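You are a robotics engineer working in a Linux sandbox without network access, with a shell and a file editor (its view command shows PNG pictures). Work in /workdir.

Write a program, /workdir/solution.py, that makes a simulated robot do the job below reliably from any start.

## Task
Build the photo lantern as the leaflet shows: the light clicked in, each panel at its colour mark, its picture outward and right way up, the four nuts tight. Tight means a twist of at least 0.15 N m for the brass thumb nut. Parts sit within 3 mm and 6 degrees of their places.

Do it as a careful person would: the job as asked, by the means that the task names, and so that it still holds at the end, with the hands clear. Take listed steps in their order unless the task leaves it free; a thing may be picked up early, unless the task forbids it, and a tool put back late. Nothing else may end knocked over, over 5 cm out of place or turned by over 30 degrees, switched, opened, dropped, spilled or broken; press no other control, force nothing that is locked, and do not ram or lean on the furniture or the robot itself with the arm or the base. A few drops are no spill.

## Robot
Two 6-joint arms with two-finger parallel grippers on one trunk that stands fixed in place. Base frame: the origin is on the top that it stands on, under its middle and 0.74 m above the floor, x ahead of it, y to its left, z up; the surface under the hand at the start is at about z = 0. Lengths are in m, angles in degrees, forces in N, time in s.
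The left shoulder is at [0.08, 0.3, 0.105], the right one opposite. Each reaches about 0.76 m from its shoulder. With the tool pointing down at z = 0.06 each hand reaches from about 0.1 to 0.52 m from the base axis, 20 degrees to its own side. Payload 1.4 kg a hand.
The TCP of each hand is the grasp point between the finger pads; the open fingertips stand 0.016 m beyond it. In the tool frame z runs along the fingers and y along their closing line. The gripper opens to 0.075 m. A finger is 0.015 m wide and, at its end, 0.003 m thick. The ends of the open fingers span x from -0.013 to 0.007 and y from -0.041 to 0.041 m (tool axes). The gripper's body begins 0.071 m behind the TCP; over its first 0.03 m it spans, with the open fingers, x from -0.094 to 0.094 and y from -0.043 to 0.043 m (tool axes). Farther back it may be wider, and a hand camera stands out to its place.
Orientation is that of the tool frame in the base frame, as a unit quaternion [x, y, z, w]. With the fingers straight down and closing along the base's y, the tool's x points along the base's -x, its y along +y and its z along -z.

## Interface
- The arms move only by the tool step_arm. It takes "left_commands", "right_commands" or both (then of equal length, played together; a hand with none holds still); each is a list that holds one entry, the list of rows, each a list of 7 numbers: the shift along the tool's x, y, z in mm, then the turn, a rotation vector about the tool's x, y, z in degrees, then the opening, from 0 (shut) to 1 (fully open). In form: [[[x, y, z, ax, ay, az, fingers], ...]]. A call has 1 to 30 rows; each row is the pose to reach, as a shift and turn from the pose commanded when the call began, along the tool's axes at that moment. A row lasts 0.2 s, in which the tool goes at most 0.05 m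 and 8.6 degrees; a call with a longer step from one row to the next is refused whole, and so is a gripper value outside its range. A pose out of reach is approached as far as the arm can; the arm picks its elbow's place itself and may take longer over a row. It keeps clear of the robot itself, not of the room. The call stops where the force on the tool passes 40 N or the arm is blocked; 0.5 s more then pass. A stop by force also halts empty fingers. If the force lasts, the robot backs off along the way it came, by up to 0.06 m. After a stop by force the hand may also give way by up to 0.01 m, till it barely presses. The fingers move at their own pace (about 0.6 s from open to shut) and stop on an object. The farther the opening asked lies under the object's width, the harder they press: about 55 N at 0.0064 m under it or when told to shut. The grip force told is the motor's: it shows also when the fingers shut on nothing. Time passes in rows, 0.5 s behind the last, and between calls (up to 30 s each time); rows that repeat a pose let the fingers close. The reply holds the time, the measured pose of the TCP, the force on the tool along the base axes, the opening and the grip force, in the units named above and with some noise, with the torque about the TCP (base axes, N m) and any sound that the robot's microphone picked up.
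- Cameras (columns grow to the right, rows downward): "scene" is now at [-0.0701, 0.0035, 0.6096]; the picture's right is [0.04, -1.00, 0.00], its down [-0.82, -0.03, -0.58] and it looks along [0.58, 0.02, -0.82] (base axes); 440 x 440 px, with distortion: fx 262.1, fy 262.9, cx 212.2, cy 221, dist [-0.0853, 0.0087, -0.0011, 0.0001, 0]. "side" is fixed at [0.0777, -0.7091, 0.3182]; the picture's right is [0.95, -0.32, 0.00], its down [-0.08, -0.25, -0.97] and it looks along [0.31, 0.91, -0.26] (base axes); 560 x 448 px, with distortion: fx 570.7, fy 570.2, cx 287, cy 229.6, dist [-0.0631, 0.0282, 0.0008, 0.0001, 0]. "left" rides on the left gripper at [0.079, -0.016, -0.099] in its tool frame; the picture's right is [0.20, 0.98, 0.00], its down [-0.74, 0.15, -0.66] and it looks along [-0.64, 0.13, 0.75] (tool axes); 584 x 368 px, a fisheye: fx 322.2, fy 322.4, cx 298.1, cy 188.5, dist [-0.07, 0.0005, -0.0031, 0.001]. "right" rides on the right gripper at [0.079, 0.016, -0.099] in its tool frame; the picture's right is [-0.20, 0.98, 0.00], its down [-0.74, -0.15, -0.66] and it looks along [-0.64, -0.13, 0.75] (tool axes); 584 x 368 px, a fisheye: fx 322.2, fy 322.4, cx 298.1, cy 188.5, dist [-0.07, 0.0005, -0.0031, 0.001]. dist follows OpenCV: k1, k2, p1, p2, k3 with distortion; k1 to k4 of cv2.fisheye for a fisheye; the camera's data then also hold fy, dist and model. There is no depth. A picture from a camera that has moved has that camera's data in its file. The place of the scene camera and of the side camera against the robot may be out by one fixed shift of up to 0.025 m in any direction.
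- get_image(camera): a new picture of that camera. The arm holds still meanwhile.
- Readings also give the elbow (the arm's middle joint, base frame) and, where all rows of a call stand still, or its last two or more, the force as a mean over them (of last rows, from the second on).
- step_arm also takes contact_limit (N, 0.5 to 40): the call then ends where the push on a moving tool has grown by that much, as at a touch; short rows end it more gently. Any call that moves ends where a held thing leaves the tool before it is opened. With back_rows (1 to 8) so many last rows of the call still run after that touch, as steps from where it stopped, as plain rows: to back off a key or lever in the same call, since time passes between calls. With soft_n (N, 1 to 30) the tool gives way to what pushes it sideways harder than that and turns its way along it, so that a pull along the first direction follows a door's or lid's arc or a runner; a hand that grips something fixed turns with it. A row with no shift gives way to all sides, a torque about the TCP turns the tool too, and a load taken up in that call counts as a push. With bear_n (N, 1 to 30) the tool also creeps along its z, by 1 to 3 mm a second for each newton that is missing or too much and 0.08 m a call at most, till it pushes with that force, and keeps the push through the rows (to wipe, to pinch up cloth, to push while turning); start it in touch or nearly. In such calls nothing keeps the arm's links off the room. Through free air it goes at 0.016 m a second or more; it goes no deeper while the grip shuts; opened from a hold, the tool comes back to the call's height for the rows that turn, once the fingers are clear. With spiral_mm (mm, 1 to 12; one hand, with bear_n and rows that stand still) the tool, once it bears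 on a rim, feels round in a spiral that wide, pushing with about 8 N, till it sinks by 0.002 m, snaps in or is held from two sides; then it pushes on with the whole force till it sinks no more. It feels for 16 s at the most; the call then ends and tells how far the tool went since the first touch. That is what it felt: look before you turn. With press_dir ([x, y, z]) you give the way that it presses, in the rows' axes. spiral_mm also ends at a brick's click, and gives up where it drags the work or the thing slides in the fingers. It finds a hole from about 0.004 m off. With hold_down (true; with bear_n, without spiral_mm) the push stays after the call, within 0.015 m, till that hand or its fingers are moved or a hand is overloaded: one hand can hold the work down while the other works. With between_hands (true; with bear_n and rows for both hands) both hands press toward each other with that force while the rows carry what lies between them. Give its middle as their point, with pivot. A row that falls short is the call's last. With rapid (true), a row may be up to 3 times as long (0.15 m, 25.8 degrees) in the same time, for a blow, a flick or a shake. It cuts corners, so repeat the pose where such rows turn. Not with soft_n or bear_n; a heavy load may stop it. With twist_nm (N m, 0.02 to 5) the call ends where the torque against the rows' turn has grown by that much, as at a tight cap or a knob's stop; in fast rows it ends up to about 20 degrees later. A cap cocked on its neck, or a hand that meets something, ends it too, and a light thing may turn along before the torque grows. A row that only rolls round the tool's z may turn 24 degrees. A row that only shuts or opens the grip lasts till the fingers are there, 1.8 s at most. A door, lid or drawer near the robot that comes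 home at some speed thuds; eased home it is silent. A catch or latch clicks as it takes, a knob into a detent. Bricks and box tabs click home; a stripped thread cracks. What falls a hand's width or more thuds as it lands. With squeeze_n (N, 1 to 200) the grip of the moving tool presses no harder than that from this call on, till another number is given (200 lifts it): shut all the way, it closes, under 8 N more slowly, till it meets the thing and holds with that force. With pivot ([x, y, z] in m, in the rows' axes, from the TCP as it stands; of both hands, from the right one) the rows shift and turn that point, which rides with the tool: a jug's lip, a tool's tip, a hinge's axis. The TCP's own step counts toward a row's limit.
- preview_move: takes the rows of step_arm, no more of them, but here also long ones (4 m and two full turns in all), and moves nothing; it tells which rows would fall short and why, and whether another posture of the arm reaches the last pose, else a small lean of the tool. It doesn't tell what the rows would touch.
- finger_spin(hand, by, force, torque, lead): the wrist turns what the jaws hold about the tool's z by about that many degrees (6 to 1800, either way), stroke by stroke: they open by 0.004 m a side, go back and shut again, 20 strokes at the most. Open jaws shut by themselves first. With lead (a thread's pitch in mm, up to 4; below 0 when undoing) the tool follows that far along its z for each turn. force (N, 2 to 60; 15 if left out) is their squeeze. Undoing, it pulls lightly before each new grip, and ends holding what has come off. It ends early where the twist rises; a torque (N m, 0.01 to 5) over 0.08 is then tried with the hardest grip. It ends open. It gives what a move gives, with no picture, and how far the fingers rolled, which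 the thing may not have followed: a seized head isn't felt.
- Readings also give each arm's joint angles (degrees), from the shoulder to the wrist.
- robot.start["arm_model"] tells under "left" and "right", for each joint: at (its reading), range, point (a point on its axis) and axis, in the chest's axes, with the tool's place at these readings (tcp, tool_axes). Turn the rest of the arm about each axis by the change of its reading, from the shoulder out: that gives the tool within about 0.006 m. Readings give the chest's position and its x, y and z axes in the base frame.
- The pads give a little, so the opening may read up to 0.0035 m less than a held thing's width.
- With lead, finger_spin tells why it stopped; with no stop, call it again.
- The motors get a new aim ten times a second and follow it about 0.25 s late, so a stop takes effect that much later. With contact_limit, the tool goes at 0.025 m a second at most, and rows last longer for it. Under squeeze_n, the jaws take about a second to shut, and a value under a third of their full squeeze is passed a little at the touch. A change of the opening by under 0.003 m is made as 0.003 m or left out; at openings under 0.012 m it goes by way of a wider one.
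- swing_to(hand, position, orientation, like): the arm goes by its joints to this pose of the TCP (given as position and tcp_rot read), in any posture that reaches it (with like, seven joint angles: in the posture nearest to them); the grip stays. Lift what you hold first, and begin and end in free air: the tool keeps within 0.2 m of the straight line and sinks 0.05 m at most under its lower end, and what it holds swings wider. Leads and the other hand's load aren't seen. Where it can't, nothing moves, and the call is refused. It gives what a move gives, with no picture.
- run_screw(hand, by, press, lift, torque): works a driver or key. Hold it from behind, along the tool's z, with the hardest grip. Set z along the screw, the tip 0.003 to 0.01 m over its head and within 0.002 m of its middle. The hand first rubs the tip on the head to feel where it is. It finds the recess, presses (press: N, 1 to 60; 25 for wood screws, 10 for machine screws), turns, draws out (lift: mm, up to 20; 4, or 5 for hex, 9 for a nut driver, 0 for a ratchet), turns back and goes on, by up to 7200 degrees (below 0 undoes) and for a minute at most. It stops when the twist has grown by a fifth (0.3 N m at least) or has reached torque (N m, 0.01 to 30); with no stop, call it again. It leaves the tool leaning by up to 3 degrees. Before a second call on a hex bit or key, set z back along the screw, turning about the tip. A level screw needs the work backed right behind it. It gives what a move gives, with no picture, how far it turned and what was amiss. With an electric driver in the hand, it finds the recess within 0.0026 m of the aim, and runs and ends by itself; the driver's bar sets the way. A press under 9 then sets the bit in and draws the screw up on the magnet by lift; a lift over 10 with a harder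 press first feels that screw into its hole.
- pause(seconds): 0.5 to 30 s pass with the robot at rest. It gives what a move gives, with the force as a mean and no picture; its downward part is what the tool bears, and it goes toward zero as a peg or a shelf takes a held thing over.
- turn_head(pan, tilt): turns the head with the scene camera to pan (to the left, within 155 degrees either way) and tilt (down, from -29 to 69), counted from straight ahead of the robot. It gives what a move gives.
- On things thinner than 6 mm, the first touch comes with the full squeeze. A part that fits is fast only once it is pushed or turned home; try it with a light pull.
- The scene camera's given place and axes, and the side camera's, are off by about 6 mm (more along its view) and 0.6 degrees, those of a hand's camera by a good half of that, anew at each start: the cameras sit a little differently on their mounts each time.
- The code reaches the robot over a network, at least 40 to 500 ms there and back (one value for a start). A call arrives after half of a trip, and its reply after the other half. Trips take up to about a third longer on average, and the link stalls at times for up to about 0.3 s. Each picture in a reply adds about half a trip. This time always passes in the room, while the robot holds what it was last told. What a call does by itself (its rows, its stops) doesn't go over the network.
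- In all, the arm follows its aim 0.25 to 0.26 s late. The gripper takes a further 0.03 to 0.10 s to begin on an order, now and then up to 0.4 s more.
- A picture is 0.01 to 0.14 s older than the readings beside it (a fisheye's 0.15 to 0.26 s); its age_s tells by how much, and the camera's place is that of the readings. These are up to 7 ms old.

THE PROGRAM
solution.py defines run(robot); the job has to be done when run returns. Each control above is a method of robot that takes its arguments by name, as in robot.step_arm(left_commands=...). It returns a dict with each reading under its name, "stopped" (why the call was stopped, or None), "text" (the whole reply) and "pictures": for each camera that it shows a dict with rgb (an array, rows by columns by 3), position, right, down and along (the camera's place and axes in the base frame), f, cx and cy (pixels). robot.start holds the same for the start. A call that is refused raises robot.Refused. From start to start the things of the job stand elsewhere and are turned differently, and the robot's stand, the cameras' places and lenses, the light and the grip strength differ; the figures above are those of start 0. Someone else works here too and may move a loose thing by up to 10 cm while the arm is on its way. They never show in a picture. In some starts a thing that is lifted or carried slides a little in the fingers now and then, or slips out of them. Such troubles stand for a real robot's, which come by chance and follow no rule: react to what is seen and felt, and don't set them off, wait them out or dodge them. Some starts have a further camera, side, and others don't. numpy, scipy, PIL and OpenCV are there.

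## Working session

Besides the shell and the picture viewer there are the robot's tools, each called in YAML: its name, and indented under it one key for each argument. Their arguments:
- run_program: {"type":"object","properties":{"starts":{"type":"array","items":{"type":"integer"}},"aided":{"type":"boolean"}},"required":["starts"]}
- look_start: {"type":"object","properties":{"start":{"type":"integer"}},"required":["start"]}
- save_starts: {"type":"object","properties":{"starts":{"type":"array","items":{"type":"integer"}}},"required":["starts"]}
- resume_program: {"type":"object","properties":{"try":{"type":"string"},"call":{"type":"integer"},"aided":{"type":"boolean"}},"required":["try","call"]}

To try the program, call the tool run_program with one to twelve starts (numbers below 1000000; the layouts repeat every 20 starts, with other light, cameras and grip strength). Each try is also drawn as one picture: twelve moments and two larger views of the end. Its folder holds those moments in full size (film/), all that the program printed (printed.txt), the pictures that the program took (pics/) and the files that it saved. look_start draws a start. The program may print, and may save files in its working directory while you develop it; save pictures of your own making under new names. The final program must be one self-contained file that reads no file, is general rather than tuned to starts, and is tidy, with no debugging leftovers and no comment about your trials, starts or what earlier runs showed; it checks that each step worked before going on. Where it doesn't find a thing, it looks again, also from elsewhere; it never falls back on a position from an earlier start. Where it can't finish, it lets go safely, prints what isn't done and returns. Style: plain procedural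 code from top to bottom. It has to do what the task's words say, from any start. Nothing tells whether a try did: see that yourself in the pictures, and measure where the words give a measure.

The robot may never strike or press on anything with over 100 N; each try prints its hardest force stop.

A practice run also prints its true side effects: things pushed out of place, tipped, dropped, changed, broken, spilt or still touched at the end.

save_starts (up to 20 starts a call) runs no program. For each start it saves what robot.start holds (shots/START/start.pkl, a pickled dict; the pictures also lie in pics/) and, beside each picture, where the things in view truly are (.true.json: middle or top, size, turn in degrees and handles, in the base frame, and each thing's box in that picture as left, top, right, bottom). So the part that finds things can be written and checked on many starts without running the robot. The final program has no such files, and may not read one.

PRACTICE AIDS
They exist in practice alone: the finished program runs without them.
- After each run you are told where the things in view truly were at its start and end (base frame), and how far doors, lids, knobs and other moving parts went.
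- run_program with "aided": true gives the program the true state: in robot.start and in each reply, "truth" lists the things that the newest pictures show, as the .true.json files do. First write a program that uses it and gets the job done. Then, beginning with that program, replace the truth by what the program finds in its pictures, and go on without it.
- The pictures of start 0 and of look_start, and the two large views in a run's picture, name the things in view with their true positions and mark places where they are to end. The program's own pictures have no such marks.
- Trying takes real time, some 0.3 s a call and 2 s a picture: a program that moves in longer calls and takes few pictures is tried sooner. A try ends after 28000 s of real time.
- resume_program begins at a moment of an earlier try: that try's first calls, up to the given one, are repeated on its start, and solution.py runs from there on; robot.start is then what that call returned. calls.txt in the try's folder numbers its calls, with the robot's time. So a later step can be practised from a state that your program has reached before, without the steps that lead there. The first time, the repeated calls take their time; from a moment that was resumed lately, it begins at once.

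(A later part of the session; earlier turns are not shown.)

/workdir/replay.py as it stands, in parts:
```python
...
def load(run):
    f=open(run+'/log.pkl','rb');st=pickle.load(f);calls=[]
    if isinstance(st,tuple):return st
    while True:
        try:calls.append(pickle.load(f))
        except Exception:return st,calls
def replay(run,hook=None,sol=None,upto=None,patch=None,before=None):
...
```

```bash
cd /workdir && cat src/fallen.py src/job.py
```

```text
# ---------------------------------------------------------------- finding a fallen post or panel

def changes(pic, before):
    """How surely each pixel of the head camera's picture differs from an earlier one, from 0 to 1."""
    now, then = (cv2.GaussianBlur(np.sqrt(each["rgb"].astype(np.float32)), (0, 0), 0.7) for each in (pic, before))
    step = np.linalg.norm(now - then, axis=2)
    sure = np.clip(step / (2 * np.median(step) + 0.2) - 1, 0, 1)
    return cv2.GaussianBlur(cv2.morphologyEx(sure, cv2.MORPH_CLOSE, np.ones((3, 3))), (0, 0), 1)


def covered(pic, parts):
    """The pixels of a picture that these (shape, pose in the camera) parts cover."""
    rows, columns = pic["rgb"].shape[:2]
    pixels = np.stack(np.meshgrid(np.arange(0.5, columns, 2), np.arange(0.5, rows, 2)), -1)
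    mask = hidden(rays(pic, pixels) * 2000, parts, margin=2.5).reshape(pixels.shape[:2])
    return cv2.resize(mask.astype(np.float32), (columns, rows))


def carried(poses, points):
    """The places of some points of a body in each of many poses."""
    poses = poses.astype(np.float32)
    return points.astype(np.float32) @ poses[:, :3, :3].transpose(0, 2, 1) + poses[:, None, :3, 3]


def pixels_of(pic, T, poses, points):
    return project(pic, carried(T @ poses, points))


def at_pixels(images, uv, *index):
    column, row = np.moveaxis(np.clip(uv + 0.5, 0, np.array(images.shape[:-3:-1]) - 1).astype(int), -1, 0)
    return images[(*index, row, column)]


def edge_score(pic, T, free, shape, poses, blur):
    """How well the edges on the faces that a body turns to the camera match a picture, in each of many poses."""
    E = shape["edges"][:: len(shape["edges"]) // 130 + 1]
    outward = unit(np.cross(E[:, 3:6], E[:, 6:9]))
    outward *= np.sign(((E[:, :3] - shape["centre"]) * outward).sum(1))[:, None]
    ways = unit(np.linalg.inv(T @ poses)[:, :3, 3] - shape["centre"])
    uv = pixels_of(pic, T, poses, E[:, :3])
    along = pixels_of(pic, T, poses, E[:, :3] + E[:, 3:6]) - uv
    way = np.round(np.arctan2(-along[..., 0], along[..., 1]) * 8 / np.pi).astype(int) % 8
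    found = at_pixels(edge_maps(pic, blur) * free, uv, way) * blur ** 0.7
    dark = E[:, 9] < 0
    light = cv2.GaussianBlur(np.log(colours(pic)[..., 0] + 0.01), (0, 0), blur * 0.6)
    outside, inside = (at_pixels(light, pixels_of(pic, T, poses, E[dark, :3] + E[dark, 6:9] * k)) for k in (-3, 2.3))
    found[:, dark] = np.tanh((outside - inside) * 2 * blur) * 0.5 * at_pixels(free, uv[:, dark])
    weight = np.maximum(ways @ outward.T, 0) * np.linalg.norm(along, axis=2)
    return (found * weight).sum(1) / weight.sum(1)


def stirred(poses, centre, shift, spin, chance):
    """Poses, each moved and turned about its centre by chance."""
    moves = np.tile(np.eye(4), (len(poses), 1, 1))
    sizes = chance.uniform(0.3, 1.3, (len(poses), 1))
    moves[:, :3, :3] = Rotation.from_rotvec(chance.normal(0, spin, (len(poses), 3)) * sizes, degrees=True).as_matrix()
    moves[:, :3, 3] = centre - moves[:, :3, :3] @ centre + chance.normal(0, shift, (len(poses), 3)) * sizes
    return poses @ moves


def best_apart(poses, scores, shape, apart, n):
    """The n best poses of a box, of which no two have all their corners within so many mm."""
    order = np.argsort(-scores)[:1500]
    corners = np.array([(*corner, z) for corner in rect(0, 0, 1, 1) for z in (0, 1)]) * shape["points"].max(0)
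    corners = carried(poses[order], corners)
    kept = []
    while len(order) and len(kept) < n:
        kept.append(order[0])
        far = np.linalg.norm(corners[:, :, None] - corners[0], axis=3).min(2).max(1) > apart
        order, corners = order[far], corners[far]
    return poses[kept]


def fallen_poses(kind, gate, ways, views):
    """The poses that fit all views' edges best, for a part on some rays of the first view and within its gate."""
    shape, chance, n = KINDS[kind]["shape"], np.random.default_rng(0), 40000
    pic, T, _ = views[0]
    centre, eye = shape["centre"], inv(T)[:3, 3]
    inner = centre + chance.uniform(-0.95, 0.95, (40, 3)) * (shape["points"].max(0) - centre)
    outer = shape["points"][:: len(shape["points"]) // 40 + 1]

    def misfit(poses):
        x, y, z = carried(poses, outer).T
        gap = (z - ground_at(kind, x, y, -3)).min(0)
        outside = 0.85 - at_pixels(gate, pixels_of(pic, T, poses, inner)).mean(1)
        return 0.5 * np.maximum(outside, 0) + 0.02 * np.maximum(-gap - 1.5, 0) + 0.002 * np.maximum(gap, 0)

    slopes = np.where(chance.random(n) < 0.7, np.abs(chance.normal(0, 16, n)), chance.uniform(0, 95, n))
    angles = np.c_[chance.uniform(0, 360, n), 90 - slopes, chance.uniform(0, 360, n)]
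    poses = np.tile(np.eye(4), (n, 1, 1))
    poses[:, :3, :3] = Rotation.from_euler("ZYZ" if kind == "post" else "ZYX", angles, degrees=True).as_matrix()
    heights = chance.choice([0, 10, 10, 10, 18, 25, 32], n) - carried(poses, outer - centre)[..., 2].min(1)
    ways = ways[chance.integers(len(ways), size=n)]
    poses[:, :3, 3] = eye + ways * ((heights - eye[2]) / ways[:, 2])[:, None] - poses[:, :3, :3] @ centre
    best = poses = poses[np.argsort(misfit(poses))[:8000]]
    for blur, shift, spin, keep in ((3, 5, 7, 120), (3, 4, 7, 80), (2, 3, 5, 60), (1.5, 2, 4, 40), (1, 1.5, 3, 30),
                                    (1, 3, 0, 12)):
        scores = sum(edge_score(*view, shape, poses, blur) for view in views) / len(views) - misfit(poses)
        best = best_apart(poses, scores, shape, 2 + shift, keep)
        poses = np.vstack([best, stirred(np.repeat(best, 5000 // keep, 0), centre, shift, spin, chance)])
    log("   fallen", len(views), scores.max().round(2), carry(best[0], centre), round(tilt_of(best[0])))  #DBG
    return best


def settled(name, T):
    """The pose in which a post or a panel lies flat on the ground, if T is close to that, and else T."""
    shape = KINDS[kind_of(name)]["shape"]
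    k = np.abs(T[2, :2]).argmax()
    x, y, _ = carry(T, shape["centre"])
    R = swing(T[:3, k] * np.sign(T[2, k]), (0, 0, 1)) @ T[:3, :3]
    flat = resting(name, R, np.array([x, y, ground_at(kind_of(name), x, y)]))
    core = shape["points"] * (0, name in PANELS, 1)
    return flat if np.abs(carry(flat, core) - carry(T, core))[:, 2].max() < 6 else T


def find_fallen(name):
    """Finds a post or a panel by what has changed since its step began, as the head's camera shows it."""
    kind = kind_of(name)
    shape = KINDS[kind]["shape"]
    things.pop(name, None)
    pic, T, _ = survey(name)
    before, start = link["before"]

    def view_of(pic, T):
        parts = blockers_for(pic["hand"]) if "hand" in pic else known_in(T)
        return pic, T, 1 - covered(pic, all_but(parts, "board", "base"))

    scene, old_place = view_of(pic, T), covered(pic, [(shape, T @ start)])
    changed = np.minimum(changes(pic, before), 1 - old_place)
    gate = np.maximum(changed, 0.65 * np.maximum(old_place, 1 - scene[2]))
    rows, columns = np.nonzero(gate > 0.6)
    ways, eye = rays(pic, np.c_[columns, rows]) @ T[:3, :3], inv(T)[:3, 3]
    spots = eye + ways * (30 - eye[2]) / ways[:, 2:]
    unexplained = (changed[rows, columns] > 0.8) & (np.abs(spots[:, 0] + 30) < 230) & (np.abs(spots[:, 1]) < 420)
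    for _ in range(4):
        if unexplained.sum() > 15:
            target = carry(fallen_poses(kind, gate, ways[unexplained], [scene])[0], shape["centre"])
        else:
            target = carry(start, shape["centre"])
        off = np.linalg.norm(spots - target, axis=1)
        things.pop(name, None)
        views = [scene]
        for hand, aside in [(hand, aside) for aside in (0, 45, -45) for hand in nearest_hands(target)]:
            view = view_from(hand, target, aside) if len(views) < 4 else None
            views += [view_of(*view)] if view else []
        poses = [settled(name, guess) for guess in fallen_poses(kind, gate, ways[off < off.min() + 65], views)]
        if inspect(name, [*poses, start], 0.6):
            return True
        if unexplained.sum() <= 15:
            break
        unexplained &= off > off.min() + 50
    return False


def locate(name, again):
    """Finds a part that isn't where it belongs: where it last was, or else anywhere."""
    stayed = again and name in things
    if stayed and things[name].get("fallen"):
        stayed = inspect(name, [settled(name, place_of(name))], 0.7)
    elif stayed:
        stayed = inspect(name, [lifted(place_of(name), height) for height in (0, 4, 8, 13)], 0.7)
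    if not stayed and not (find_loose if kind_of(name) in LOOKS else find_fallen)(name):
        things.pop(name, None)
        raise Failed("the %s wasn't found" % name)
    if kind_of(name) not in LOOKS:
        elsewhere = not stayed and np.abs(difference(place_of(name), link["before"][1])).max() > 20
        things[name]["fallen"] = things[name].get("fallen") or elsewhere or tilt_of(place_of(name)) > 12



# ---------------------------------------------------------------- the job

def regroup(name):
    """After a failure: a part that has left the fingers may be at either end of its way, or else anywhere."""
    if not holder(name):
        return
    try:
        check_hold(name)
        loosen(name, doubt_of(name, SLIDE / 3))
    except Failed:
        log("LOST", name)  #DBG
        spot, thing = place_of(name)[:2, 3], things[name]
        ends = [T for T in (thing["start"], thing.get("goal")) if T is not None and np.hypot(*(spot - T[:2, 3])) < 15]
        if ends:
            put_loose(name, pose((*spot, ends[0][2, 3]), ends[0]))
        else:
            del things[name]


def place(name, goal, fit, again):
    """Fits a part at its goal, unless it is there already, and checks it."""
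    def done():
        seen = sits(name, goal, 3.5 if name in NUTS else 2.0)
        return link["snapped"] if name == "light" else seen

    if not done():
        if not again and name not in loose:
            link["before"] = (survey(name)[0], place_of(name))
        elif not holder(name):
            locate(name, again)
        fit(name, goal)
        if not done():
            raise Failed("the %s doesn't sit in its place" % name)
    if name in loose:
        loose.remove(name)


def insist(name, goal, fit):
    """Does a step, and tries again after a failure."""
    tried.clear()
    for attempt in range(6):
        try:
            place(name, goal, fit, attempt > 0)
            return tighten(name, goal[:2, 3]) if name in NUTS else None
        except Failed:
            import sys; log("FAILED", sys.exc_info()[1])  #DBG
            regroup(name)
            if attempt == 5:
                raise


def leaflet(panels):
    """The steps in their order: the words for each, its part, the part's goal on the base, and how it is done."""
    steps = [("the light", "light", pose((0, 0, LIGHT_SEAT)), fit_light)]
    for n, (k, rod) in enumerate(((1, 3), (2, 0), (0, 2), (3, 1))):
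        steps.append(("post %d" % (n + 1), POSTS[k], pose((*RODS[rod], FLOOR)), fit_post))
    for colour in ("blue", "green", "yellow", "red"):
        goal = pose(R=turn(SIDES[colour])) @ pose((45, 0, BASE_TOP))
        steps.append(("the %s panel" % colour, panels.get(colour), goal, fit_panel))
    steps.append(("the roof", "roof", pose((0, 0, POST_TOP)), fit_roof))
    for n, rod in enumerate(RODS[[0, 3, 1, 2]]):
        steps.append(("nut %d" % (n + 1), NUTS[n], pose((*rod, ROOF_TOP + 3)), set_nut))
    return steps


def stand_down():
    """Sets down what is still held, opens the fingers and parks both arms, as far as that can be done."""
    for hand in HANDS:
        for name in load_of(hand):
            spots = free_spots(name, hand) + free_spots(name, other(hand))
            for goal in [*(resting(name, place_of(name)[:3, :3], spot) for spot in spots), things[name]["start"]]:
                with suppress(Failed):
                    touch_down(name, goal)
                    break
            with suppress(Failed):
                let_go(name, np.full(6, 5.0), 60, 14)
    for hand in HANDS:
        with suppress(Failed):
            set_jaws(hand, max(arms[hand]["jaws"], arms[hand]["gap"] + 10))
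            rest(hand)


def run(robot):
    steps = leaflet({})
    try:
        find_kit(robot)
        checkpoint("kit")  #DBG
        loose.extend(["light", "roof", *NUTS])
        steps = leaflet(read_panels())
        steps = dev_steps(steps)  #DBG
        while steps:
            insist(*steps[0][1:])
            checkpoint(steps[0][1].replace(" ", ""))  #DBG
            steps.pop(0)
        print("The lantern is built.")
    except Exception as trouble:
        import traceback; log(traceback.format_exc())  #DBG
        print("Stopped: %s. Not done: %s." % (trouble, ", ".join(step[0] for step in steps)))
        log("GAVE UP", trouble)  #DBG
    if "base" in things:
        stand_down()
```

```bash
cd /workdir && cat lg.py | head -30; for s in 221 222 239; do echo == $s; n=$(grep -E "DROP roof" runs/031_start$s/log.txt | head -1 | sed -E 's/^\[([0-9]+)\].*/\1/'); N=26 python3 lg.py 031_start$s $n $((n+75)) "retake,CHECKP,route,home,board,base" | cut -c1-200; done; cat tru.py
```

```text
"""lg.py run first last [skipwords]: compact log"""
import sys,re
run,a,b=sys.argv[1],int(sys.argv[2]),int(sys.argv[3]);skip=sys.argv[4].split(',') if len(sys.argv)>4 else []
import glob,os
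f=run if os.path.isfile(run) else sorted(glob.glob(f'runs/{run}*/log.txt'),key=len)[0]
out=[];homes=[];n=0
for l in open(f):
    m=re.match(r'\[(\d+)\] +(.*)',l)
    if not m:
        if a<=n<=b and re.match(r'\S*(Error|Failed)',l):out.append(l.strip()[:150])
        continue
    n,t=int(m[1]),m[2]
    if not a<=n<=b or any(w in t for w in skip+['route','Traceback']):continue
    if re.match(r'sight \w+ (base|board) ok',t) and 'allsight' not in skip:continue
    t=re.sub(r' +',' ',t).replace('[ ','[').replace(' ]',']').replace('out of reach, approached as far as the arm can','OOR')
    t=re.sub(r'(\d\.\d\d)\d+',r'\1',t)
    if t.startswith('home'):homes.append(t);continue
    if homes:out.append(f'  homes x{len(homes)}: {homes[-1]}');homes=[]
    if out and t[:30]==out[-1].split(' ',1)[-1][:30] and 'TEXT' in t:continue
    out.append(f'{n} {t[:150]}')
print('\n'.join(out[:int(os.environ.get('N',70))]))
== 221
482 DROP roof [15.52 130.39 146.02 0.2 2.7 -45.39]
485 FAILED dropped
485 LOST roof
488 scene 0.61 [0.06 -0.2 -0.04 0.07 0. 0.07]
488 spots roof [[22.0, 138.0, 1.6]]
488 spots nut [[-49.6, -104.9, 2.7], [-73.4, -203.7, 2.6], [-65.4, -284.7, 2.6], [-153.0, -227.1, 1.8]]
488 watch left ['roof'] [-205.93 -58.58 14. 221.33 0.]
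491 inspect roof 0 0.0 [0.]
493 watch right ['roof'] [-139.08 92.61 14. 221.33 0.]
498 inspect roof 0 0.0 [0.]
504 scene 0.60 [0.01 -0.03 -0.01 0.01 0.03 -0.01]
504 spots roof [[22.0, 138.0, 1.6]]
504 spots nut [[-49.6, -104.9, 2.7], [-73.4, -203.7, 2.6], [-65.5, -284.7, 2.6], [-153.0, -227.1, 1.8]]
505 scene 0.61 [-0.03 -0.04 0.04 0. 0.01 0.02]
505 spots roof [[22.0, 138.0, 1.6]]
505 spots nut [[-49.6, -104.9, 2.7], [-73.4, -201.7, 2.6], [-65.5, -284.7, 2.6], [-153.0, -227.1, 1.8]]
508 spots roof 
513 spots roof [[44.0, 112.0, 1.2]]
513 watch left ['roof'] [-225.79 -30.86 14. 221.33 0.]
516 inspect roof 0 0.0 [0.]
518 watch right ['roof'] [-68.72 59.12 14. 291.33 0.]
522 inspect roof 0 0.0 [0.]
525 spots roof 
530 spots roof [[32.0, 118.0, 1.2]]
530 watch left ['roof'] [-251.26 -31.05 14. 221.33 0.]
533 inspect roof 0 0.0 [0.]
== 222
834 DROP roof [0.64 121.55 144.01 0.3 0.63 23.13]
837 FAILED dropped
837 LOST roof
840 scene 0.58 [0.31 -1.97 -0.4 0.64 -0.09 0.34]
840 spots roof [[4.0, 136.0, 1.5]]
840 spots light [[-222.8, 278.3, 1.0]]
840 spots nut [[-65.8, -281.3, 2.5], [-59.9, -83.7, 2.5], [-103.4, -186.4, 2.5], [-154.8, -226.9, 1.8]]
840 watch left ['roof'] [-221.87 12.63 14. 221.33 0.]
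843 inspect roof 0 0.0 [0.]
845 watch right ['roof'] [-122.27 32.06 28. 291.33 0.]
848 inspect roof 0 0.0 [0.]
854 scene 0.57 [0.04 -0.1 -0.22 0.04 -0.05 0.05]
854 spots roof [[4.0, 136.0, 1.5]]
854 spots light [[-220.8, 284.3, 1.0]]
854 spots nut [[-65.8, -281.3, 2.6], [-59.9, -83.6, 2.5], [-103.4, -186.4, 2.4], [-154.8, -226.9, 1.8]]
855 scene 0.54 [-0.11 -0.58 0.11 0.19 -0.03 0.18]
855 spots roof [[4.0, 136.0, 1.5]]
855 spots light [[-224.8, 278.3, 1.0]]
855 spots nut [[-65.8, -281.2, 2.6], [-59.9, -81.6, 2.5], [-103.4, -186.4, 2.4], [-154.8, -226.9, 1.8]]
859 spots roof 
864 spots roof [[12.0, 118.0, 1.2]]
864 watch left ['roof'] [-255.51 -50.2 14. 221.33 0.]
867 inspect roof 0 0.0 [0.]
869 watch right ['roof'] [-116.28 30.52 28. 291.33 0.]
872 inspect roof 0 0.0 [0.]
875 spots roof 
== 239
558 DROP roof [-3.39 51.94 160.69 0.63 0.62 0.02]
561 FAILED dropped
561 LOST roof
564 scene 0.58 [0.13 -0.19 0.01 0.06 0.07 0.04]
564 spots roof [[10.0, 146.0, 1.1]]
564 spots nut [[-85.8, -96.6, 2.7], [-52.2, -142.0, 2.6], [-105.5, -195.4, 2.0], [-79.8, -313.9, 1.6]]
564 watch left ['roof'] [-227.25 -92.37 14. 221.33 0.]
568 inspect roof 0 0.0 [0.]
570 watch right ['roof'] [-264.59 56.42 14. 221.33 0.]
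574 inspect roof 0 0.0 [0.]
579 scene 0.59 [0.03 0.23 -0.03 -0.07 0.02 -0.03]
579 spots roof [[12.0, 146.0, 1.1]]
579 spots nut [[-85.8, -96.6, 2.7], [-52.2, -142.0, 2.7], [-105.5, -195.4, 2.0], [-79.8, -314.0, 1.6]]
580 scene 0.59 [0.05 -0.14 0.01 0.05 -0.01 0.03]
580 spots roof [[12.0, 146.0, 1.1]]
580 spots nut [[-85.8, -96.6, 2.7], [-52.2, -142.0, 2.7], [-105.5, -195.4, 1.9], [-79.8, -313.9, 1.6]]
583 spots roof 
588 spots roof 
593 spots roof 
598 spots roof 
603 spots roof 
608 spots roof 
614 spots roof 
617 spots roof 
622 scene 0.59 [-0.06 -0.04 -0.01 -0.01 -0.01 -0.02]
622 spots roof [[12.0, 146.0, 1.1]]
"""tru.py run word first last: the true poses of things in the replies"""
import sys,replay,glob,numpy as np
st,calls=replay.load(sorted(glob.glob('runs/'+sys.argv[1]+'*'),key=len)[0]);last=None
off=int(sys.argv[5]) if len(sys.argv)>5 else 0
for i in range(int(sys.argv[3])-1-off,min(int(sys.argv[4])-off,len(calls))):
    t=[(o['name'].split()[-1][:4] if 'panel' not in o['name'] else o['name'][:3],*[round(x*1000) for x in o['centre']],int(o.get('yaw',0)),o.get('tilt')) for o in calls[i][2].get('truth',[]) if any(w in o['name'] for w in sys.argv[2].split(','))]
    if t and t!=last:print(i+1+off,str(t).replace("'","").replace(',',''));last=t
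```

```bash
cd /workdir && cat lastpics.py | head -30; ls runs/031_start239 runs/031_start239/pics | head -30; cat sv.py | head -40
```

```text
import sys,glob,cv2,numpy as np
run,n=sys.argv[1],int(sys.argv[2]); off=int(sys.argv[3]) if len(sys.argv)>3 else 0
fs=sorted(f for f in glob.glob(f'/workdir/runs/{run}/pics/*.png'))
fs=fs[len(fs)-n-off:len(fs)-off]; ims=[]
for f in fs:
    im=cv2.imread(f); im=im if 'scene' in f else im[::-1,::-1]; im=cv2.resize(im,(584,368)).copy(); cv2.putText(im,f.split('/')[-1],(5,20),0,.6,(0,255,255),2); ims.append(im)
while len(ims)%3: ims.append(0*ims[0])
cv2.imwrite('/workdir/view/a.png',np.vstack([np.hstack(ims[i:i+3]) for i in range(0,len(ims),3)]))
runs/031_start239:
calls.txt
cp_kit.pkl
cp_light.pkl
cp_panel0.pkl
cp_panel1.pkl
cp_panel2.pkl
cp_panel3.pkl
cp_post0.pkl
cp_post1.pkl
cp_post2.pkl
cp_post3.pkl
film
film.png
log.pkl
log.txt
pics
printed.txt
solution.py

runs/031_start239/pics:
000_left.json
000_left.png
000_right.json
000_right.png
000_scene.json
000_scene.png
000_side.json
000_side.png
009_left.json
"""sv.py run word first last [zoom] [cols]: draws the sightings of things whose name holds word between calls first..last"""
import sys
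from replay import *
import dev,cv2
run,word,a,b=sys.argv[1],sys.argv[2],int(sys.argv[3]),int(sys.argv[4])
size=int(sys.argv[5]) if len(sys.argv)>5 else 480
cols=int(sys.argv[6]) if len(sys.argv)>6 else 3
ims=[]
def hook(g,pic,name,view,z,good):
    if word in name and a<=pic.get('n',0)<=b:
        _,shape,place,bl=view;T=place(z);E=g['visible_pieces'](pic,shape,T,bl)
        if not len(E):return
        uv,n,tr=g['find_edges'](pic,E,T,2);p=g['project'](pic,g['carry'](T,E[:,:3]));ok=(abs(((uv-p)*n).sum(1))<.9)&(tr>.15)
        c=(p.min(0)+p.max(0))/2;r=max((p.max(0)-p.min(0)).max()/2+12,25);zz=size/2/r
        raw=dev.draw(pic,[],zz,(c[0]-r,c[1]-r,c[0]+r,c[1]+r))
        im=dev.draw(pic,[(E[ok],T,(0,255,0)),(E[~ok],T,(0,0,255))],zz,(c[0]-r,c[1]-r,c[0]+r,c[1]+r))
        cv2.putText(im,f"{pic['n']} {pic['hand']} {name} {'ok' if good else 'BAD'} {ok.mean():.2f}",(4,16),0,.5,(255,255,0),1)
        if os.environ.get('RAW'):ims.append(raw)
        ims.append(im)
try:replay(run,hook,upto=b+1)
except Exception as e:print('ERR',repr(e))
dev.tile(ims,cols);print(len(ims))
```

```bash
cd /workdir && cat src/est.py
```

```text
# ---------------------------------------------------------------- what is known of arms and things

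# One Gaussian holds the kit's place, each arm's errors and every part's pose, six numbers to a block.
belief = {"x": np.zeros(0), "P": np.zeros((0, 0)), "blocks": {}}
things = {}
# These two are no things to see, only bounds to keep out of.
BOUNDS = ("room", "robot")
FINGERS, WRIST, JOINT = {1: finger_shape(1), -1: finger_shape(-1)}, wrist_shape(), joint_shape()
CAMERAS = {"left": camera_shape(-17), "right": camera_shape(17)}
DRIFT = np.array([0.4, 0.4, 0.4, 0.12, 0.12, 0.12])


def reset_block(name, sigma):
    """Gives a block (a new one if need be) the value zero and this spread or covariance."""
    if name not in belief["blocks"]:
        n = len(belief["x"])
        belief["blocks"][name] = slice(n, n + 6)
        belief["x"] = np.pad(belief["x"], (0, 6))
        belief["P"] = np.pad(belief["P"], (0, 6))
    block = belief["blocks"][name]
    belief["x"][block] = 0
    belief["P"][block, :] = 0
    belief["P"][:, block] = 0
    loosen(name, sigma)


def loosen(name, sigma):
    block = belief["blocks"][name]
    belief["P"][block, block] += np.diag(np.square(sigma)) if np.ndim(sigma) == 1 else sigma


def value(name, x=None):
    return (belief["x"] if x is None else x)[belief["blocks"][name]]


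def spread(name):
    return np.sqrt(np.diag(belief["P"])[belief["blocks"][name]])


def set_up_belief(kit):
    link["kit"] = kit
    reset_block("kit", (15, 15, 0.5, 0.1, 0.1, 2))
    for hand in HANDS:
        reset_block(hand + " mount", (4, 3, 5, 0.3, 0.3, 0.3))
        reset_block(hand + " joints", (0.7, 0.7, 0.7, 3.5, 3, 3))
        reset_block(hand + " foot", (3, 3, 3, 0.4, 0.8, 0.4))
        reset_block(hand + " drift", DRIFT)


def from_robot(x=None):
    """The robot's frame, seen from the kit's."""
    return inv(link["kit"] @ nudge(value("kit", x)))


def tool_at(hand, q, x=None):
    """Where the tool truly is, in the kit's frame, when the joints read q."""
    arm = arms[hand]
    T, points, axes = chain(hand, q)
    centres = np.array([(points[1] + points[2]) / 2, (points[2] + points[3]) / 2, points[4], carry(T, (0, 0, -100))])
    weights = np.array([1.2, 1.0, 0.6, 0.8]) * 9.81e-3
    load = np.zeros(6)
    for j in range(1, 6):
        lever = weights[min(j - 1, 3):] @ (centres[min(j - 1, 3):] - points[j])
        load[j] = axes[j, 1] * lever[0] - axes[j, 0] * lever[1]
    offsets = value(hand + " joints", x)
    true = chain(hand, q + offsets + arm["slack"] - arm["q"] + FLEX * load)[0]
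    true[:3, 3] += arm["home"][:3, 3] - chain(hand, arm["at"] + offsets)[0][:3, 3]
    return nudge(value(hand + " foot", x)) @ from_robot(x) @ true @ nudge(value(hand + " drift", x))


def tool(hand, x=None):
    return tool_at(hand, arms[hand]["q"], x)


def mount_of(hand, x=None):
    mount, error = arms[hand]["mount"], value(hand + " mount", x)
    return pose(mount[:3, 3] + error[:3], rot(error[3:]) @ mount[:3, :3])


def put(name, T, sigma, hand=None, shape=None, middle=None):
    """Sets a thing's pose: in the kit's frame, or in the frame of the tool that holds it."""
    thing = things.setdefault(name, {"middle": np.zeros(3)})
    thing.update(pose=T, hand=hand)
    if shape is not None:
        thing["shape"] = shape
    if middle is not None:
        thing["middle"] = np.array(middle, float)
    reset_block(name, sigma)


def holder(name):
    return things[name]["hand"] if name in things else None


def along_axes(T, sigma):
    """The covariance of a thing at T whose spread is given along the axes of the frame that T is in."""
    R = np.kron(np.eye(2), T[:3, :3])
    return R.T @ np.diag(np.square(sigma)) @ R


def doubt_of(name, sigma):
    """That covariance for a known thing: along the tool's axes if it is held, else along the kit's."""
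    return along_axes(things[name]["pose"], sigma)


def in_holder(name, x=None):
    thing = things[name]
    return thing["pose"] @ pose(thing["middle"]) @ nudge(value(name, x)) @ pose(-thing["middle"])


def place_of(name, x=None):
    hand = holder(name)
    return tool(hand, x) @ in_holder(name, x) if hand else in_holder(name, x)


def in_camera(hand, name, x=None):
    if holder(name) == hand:
        return inv(mount_of(hand, x)) @ in_holder(name, x)
    return inv(tool(hand, x) @ mount_of(hand, x)) @ place_of(name, x)


def arm_parts(hand, q, gap):
    """The shapes and poses of an arm's fingers, wrist, camera, last joints and forearm."""
    T = tool_at(hand, q)
    joints = carry(from_robot(), chain(hand, q)[1])
    balls = [joints[4], joints[3], (2 * joints[3] + joints[2]) / 3, (joints[3] + 2 * joints[2]) / 3]
    parts = [(CAMERAS[hand], T), (WRIST, T)] + [(FINGERS[s], T @ pose((0, s * gap / 2, 0))) for s in (1, -1)]
    return parts + [(JOINT, pose(ball)) for ball in balls]


def blockers_for(hand, q=None):
    """Everything that can stand in the way of a hand's camera, by name, posed in that camera."""
    q = arms[hand]["q"] if q is None else q
    T = tool_at(hand, q)
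    parts = arm_parts(hand, q, arms[hand]["gap"])[1:4]
    parts += arm_parts(other(hand), arms[other(hand)]["q"], arms[other(hand)]["gap"])
    parts = dict(enumerate(parts))
    for name, thing in things.items():
        if name not in BOUNDS:
            parts[name] = (thing["shape"], T @ in_holder(name) if thing["hand"] == hand else place_of(name))
    back = inv(T @ mount_of(hand))
    return {name: (shape, back @ T) for name, (shape, T) in parts.items()}


def all_but(parts, *names):
    return [part for name, part in parts.items() if name not in names]


def look(hand):
    """A picture of a hand's camera at rest; the unmodelled part of the arm's error fades with the way gone."""
    arm = arms[hand]
    for _ in range(3):
        before = chain(hand, arm["q"])[0]
        pic = dict(link["robot"].get_image(camera=hand)["pictures"][hand], hand=hand)
        now = stated_pose(pic) @ inv(arm["mount"])
        note_joints(hand, solve(hand, lambda q: chain(hand, q)[0], now, arm["q"])[0])
        if np.linalg.norm((now - before)[:3, 3]) < 0.8:
            break
        log("   retake", np.linalg.norm((now - before)[:3, 3]))  #DBG
    gone = difference(now, arm["seen_from"])
    arm["seen_from"] = now
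    keep = np.exp(-0.15 - np.linalg.norm(gone[:3]) / 150 - np.linalg.norm(gone[3:]) / 50)
    block = belief["blocks"][hand + " drift"]
    belief["x"][block] *= keep
    belief["P"][block, :] *= keep
    belief["P"][:, block] *= keep
    loosen(hand + " drift", DRIFT * np.sqrt(1 - keep ** 2))
    log_pic(pic)  #DBG
    return pic


def linearise(measure, names):
    """The slope of measure(x) over the named blocks."""
    x = belief["x"]
    first = measure(x)
    H = np.zeros((len(first), len(x)))
    for name in names:
        for k in range(len(x))[belief["blocks"][name]]:
            moved = x.copy()
            moved[k] += 0.01
            H[:, k] = (measure(moved) - first) / 0.01
    return H


def condition(H, S, change, after):
    """Takes in that a measure with slope H and covariance S is now known to differ by change, within after."""
    gain = belief["P"] @ H.T @ np.linalg.inv(S)
    belief["x"] = belief["x"] + gain @ change
    P = belief["P"] - gain @ (S - after) @ gain.T
    belief["P"] = (P + P.T) / 2


def blocks_between(hand, name):
    names = [hand + " mount", name]
    if holder(name) != hand:
        names += ["kit"] + [h + part for h in (hand, holder(name)) if h for part in (" joints", " foot", " drift")]
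    return names


def match(shots, name):
    """Fits a thing to pictures, each given with what blocks its view.

    Returns the share of its edges found (0 if too few), and what that would teach."""
    shape, middle = things[name]["shape"], pose(things[name]["middle"])
    hands = [pic["hand"] for pic, _ in shots]
    expected = [in_camera(hand, name) @ middle for hand in hands]
    H = np.vstack([linearise(lambda x: six(inv(T) @ in_camera(hand, name, x) @ middle), blocks_between(hand, name))
                   for hand, T in zip(hands, expected)])
    S = H @ belief["P"] @ H.T + np.diag([0.1, 0.1, 0.1, 0.08, 0.08, 0.08] * len(shots)) ** 2
    for k, T in enumerate(expected):
        depth = inv(T)[:3, 3] * (0.25 + np.linalg.norm(T[:3, 3]) / 1000) / (2 * shape["radius"])
        S[6 * k:6 * k + 3, 6 * k:6 * k + 3] += np.outer(depth, depth)
    L = np.linalg.cholesky(S)
    views = [(pic, shape, lambda z, T=T, rows=rows: T @ nudge(rows @ z) @ inv(middle), blockers)
             for (pic, blockers), T, rows in zip(shots, expected, np.split(L, len(shots)))]
    z, cov, share, count = fit(views, np.ones(len(L)), wide=True)
    glossy = name in POSTS and things[name].get("fallen")
    good = share >= (0.35 if glossy else 0.5) and count >= 12 and z @ z < 45
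    log_sight(name, views, z, L, share, count, good)  #DBG
    return share * good, (H, S, L @ z, L @ cov @ L.T)


def sight(pics, name, doubt=None):
    """Takes in where pictures show a thing; it may have moved by doubt, a covariance, if that fits clearly better.

    Returns the share of its edges found, 0 if it isn't there, and None if it is out of view."""
    shots = [(pic, all_but(blockers_for(pic["hand"]), name)) for pic in pics]
    shots = [(pic, blockers) for pic, blockers in shots
             if len(visible_pieces(pic, things[name]["shape"], in_camera(pic["hand"], name), blockers)) >= 16]
    if not shots:
        return None
    share, lesson = match(shots, name)
    if doubt is not None and share < 0.93:
        before = belief["P"].copy()
        loosen(name, doubt)
        moved, other_lesson = match(shots, name)
        if moved > share + (0.06 if len(shots) > 1 else 0.12):
            log("   MOVED", name, other_lesson[2][:6])  #DBG
            condition(*other_lesson)
            loosen(name, doubt * 0.3 ** 2)
            share, lesson = match(shots, name)
        else:
            belief["P"] = before
    if share:
        condition(*lesson)
    return share


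def observe(hands, *names, doubt=None):
    """Takes pictures, finds the cameras' places from the board and the base, and then sights the named things.

    The first of them may have moved by doubt; tells how well that one was seen."""
    pics = [look(hand) for hand in hands]
    for name in ("board", "base"):
        for pic in pics:
            sight([pic], name)
    for name in names[1:]:
        sight(pics, name)
    return sight(pics, names[0], doubt) if names else None
```

```bash
cd /workdir && cat > pv.py <<'E'
"""pv.py run:n run:n ... : the pictures with these numbers (nearest), tiled"""
import sys,glob,cv2,numpy as np,os
ims=[]
for a in sys.argv[1:]:
    run,n=a.split(':'); n=int(n)
    fs=glob.glob(f'/workdir/runs/{run}*/pics/*.png'); f=min(fs,key=lambda f:abs(int(os.path.basename(f).split('_')[0])-n))
    im=cv2.imread(f); im=im if 'scene' in f else im[::-1,::-1]; im=cv2.resize(im,(584,368) if 'scene' not in f else (584,584))[:368].copy() if 'scene' not in f else cv2.resize(im[40:317],(584,368))
    cv2.putText(im,run+' '+f.split('/')[-1],(5,20),0,.6,(0,255,255),2); ims.append(im)
while len(ims)%3: ims.append(0*ims[0])
cv2.imwrite('/workdir/view/a.png',np.vstack([np.hstack(ims[i:i+3]) for i in range(0,len(ims),3)]))
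E
ls runs/031_start239/pics | grep png | awk -F_ '$1>555 && $1<580' | tr '\n' ' '; python3 pv.py 031_start221:488 031_start221:491 031_start221:498 031_start222:840 031_start222:843 031_start222:848 031_start239:564 031_start239:568 031_start239:574; python3 tru.py 031_start239 roof 555 575;  python3 tru.py 031_start221 roof 482 500; python3 tru.py 031_start222 roof 834 850
```

```text
558_right.png 559_right.png 566_right.png 567_right.png 568_left.png 571_right.png 572_right.png 573_left.png 555 [(roof 287 149 28 1 0)]
556 [(roof 284 150 53 1 1)]
558 [(roof 330 31 178 0 1)]
559 [(roof 323 130 29 0 150)]
482 [(roof 300 160 164 -135 3)]
483 [(roof 296 164 39 -139 9)]
834 [(roof 334 203 162 24 1)]
835 [(roof 335 209 37 22 8)]
```

View /workdir/view/a.png

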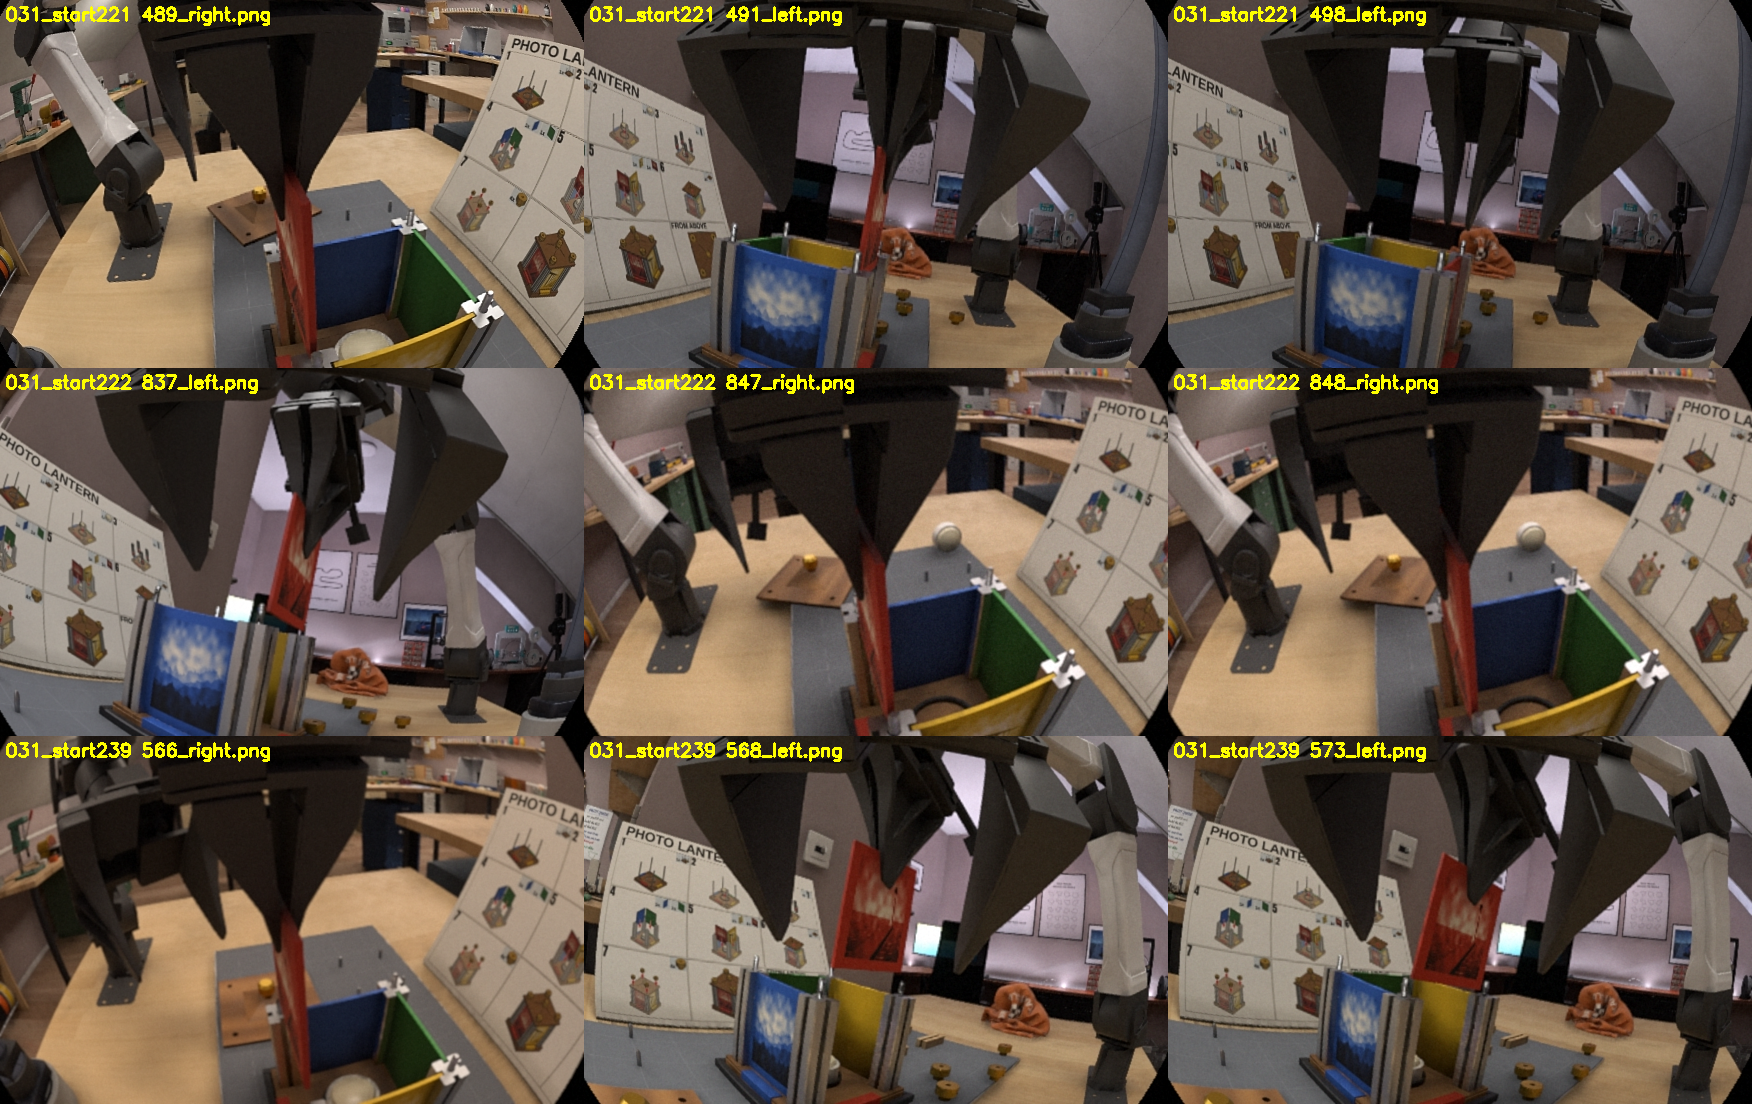

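```bash
cd /workdir && cat replay.py; cat > pv.py <<'E'
"""pv.py run:n,n,n run:n ... : the first pictures at or after these calls, tiled"""
import sys,glob,cv2,numpy as np,os,replay
ims=[]
for a in sys.argv[1:]:
    run,ns=a.split(':')
    st,calls=replay.load(sorted(glob.glob('runs/'+run+'*'),key=len)[0])
    for n in ns.split(','):
        for i in range(int(n)-1,len(calls)):
            ps=calls[i][2].get('pictures') if isinstance(calls[i][2],dict) else None
            if ps: break
        cam,p=list(ps.items())[0]; im=np.ascontiguousarray(p['rgb'][...,::-1])
        im=cv2.resize(im[40:317],(584,368)) if cam=='scene' else im[::-1,::-1].copy()
        cv2.putText(im,f'{run} {i+1} {cam}',(5,20),0,.6,(0,255,255),2); ims.append(im)
while len(ims)%3: ims.append(0*ims[0])
cv2.imwrite('/workdir/view/a.png',np.vstack([np.hstack(ims[i:i+3]) for i in range(0,len(ims),3)]))
E
python3 pv.py 031_start221:488,491,498 031_start222:840,843,848 031_start239:564,568,574
```

```text
"""replay(run_dir, hook=None, sol=None, upto=None): runs the run's solution.py (or sol) against the recorded replies. returns globals"""
import sys,pickle,numpy as np,os
class End(BaseException):pass
def load(run):
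    f=open(run+'/log.pkl','rb');st=pickle.load(f);calls=[]
    if isinstance(st,tuple):return st
    while True:
        try:calls.append(pickle.load(f))
        except Exception:return st,calls
def replay(run,hook=None,sol=None,upto=None,patch=None,before=None):
    run=os.path.abspath(run);g={};f=sol or run+'/solution.py';exec(compile(open(f).read(),f,'exec'),g)
    st,calls=load(run)
    os.makedirs('/tmp/replay',exist_ok=True);g['DBG']['logfile']='/tmp/replay/log.txt';open('/tmp/replay/log.txt','w')
    g['DBG']['hook']=(lambda *a:hook(g,*a)) if hook else (lambda *a:None)
    class R:
        start=st;Refused=ValueError;i=0
        def __getattr__(s,k):
            def call(**kw):
                if R.i>=len(calls) or (upto and R.i+g['DBG'].get('first',0)>=upto):raise End()
                if before:before(g,R.i+g['DBG'].get('first',0),k,kw)
                c=calls[R.i];R.i+=1
                if c[0]!=k:print('replay diverges at',R.i,k,c[0]);raise End()
                return c[2]
            return call
    if patch:patch(g)
    cwd=os.getcwd();os.chdir('/tmp/replay')
    rec=g['Recorder'](R());g['link']['robot']=rec
    try:g['main'](rec)
    except End:pass
    finally:os.chdir(cwd)
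    return g
```

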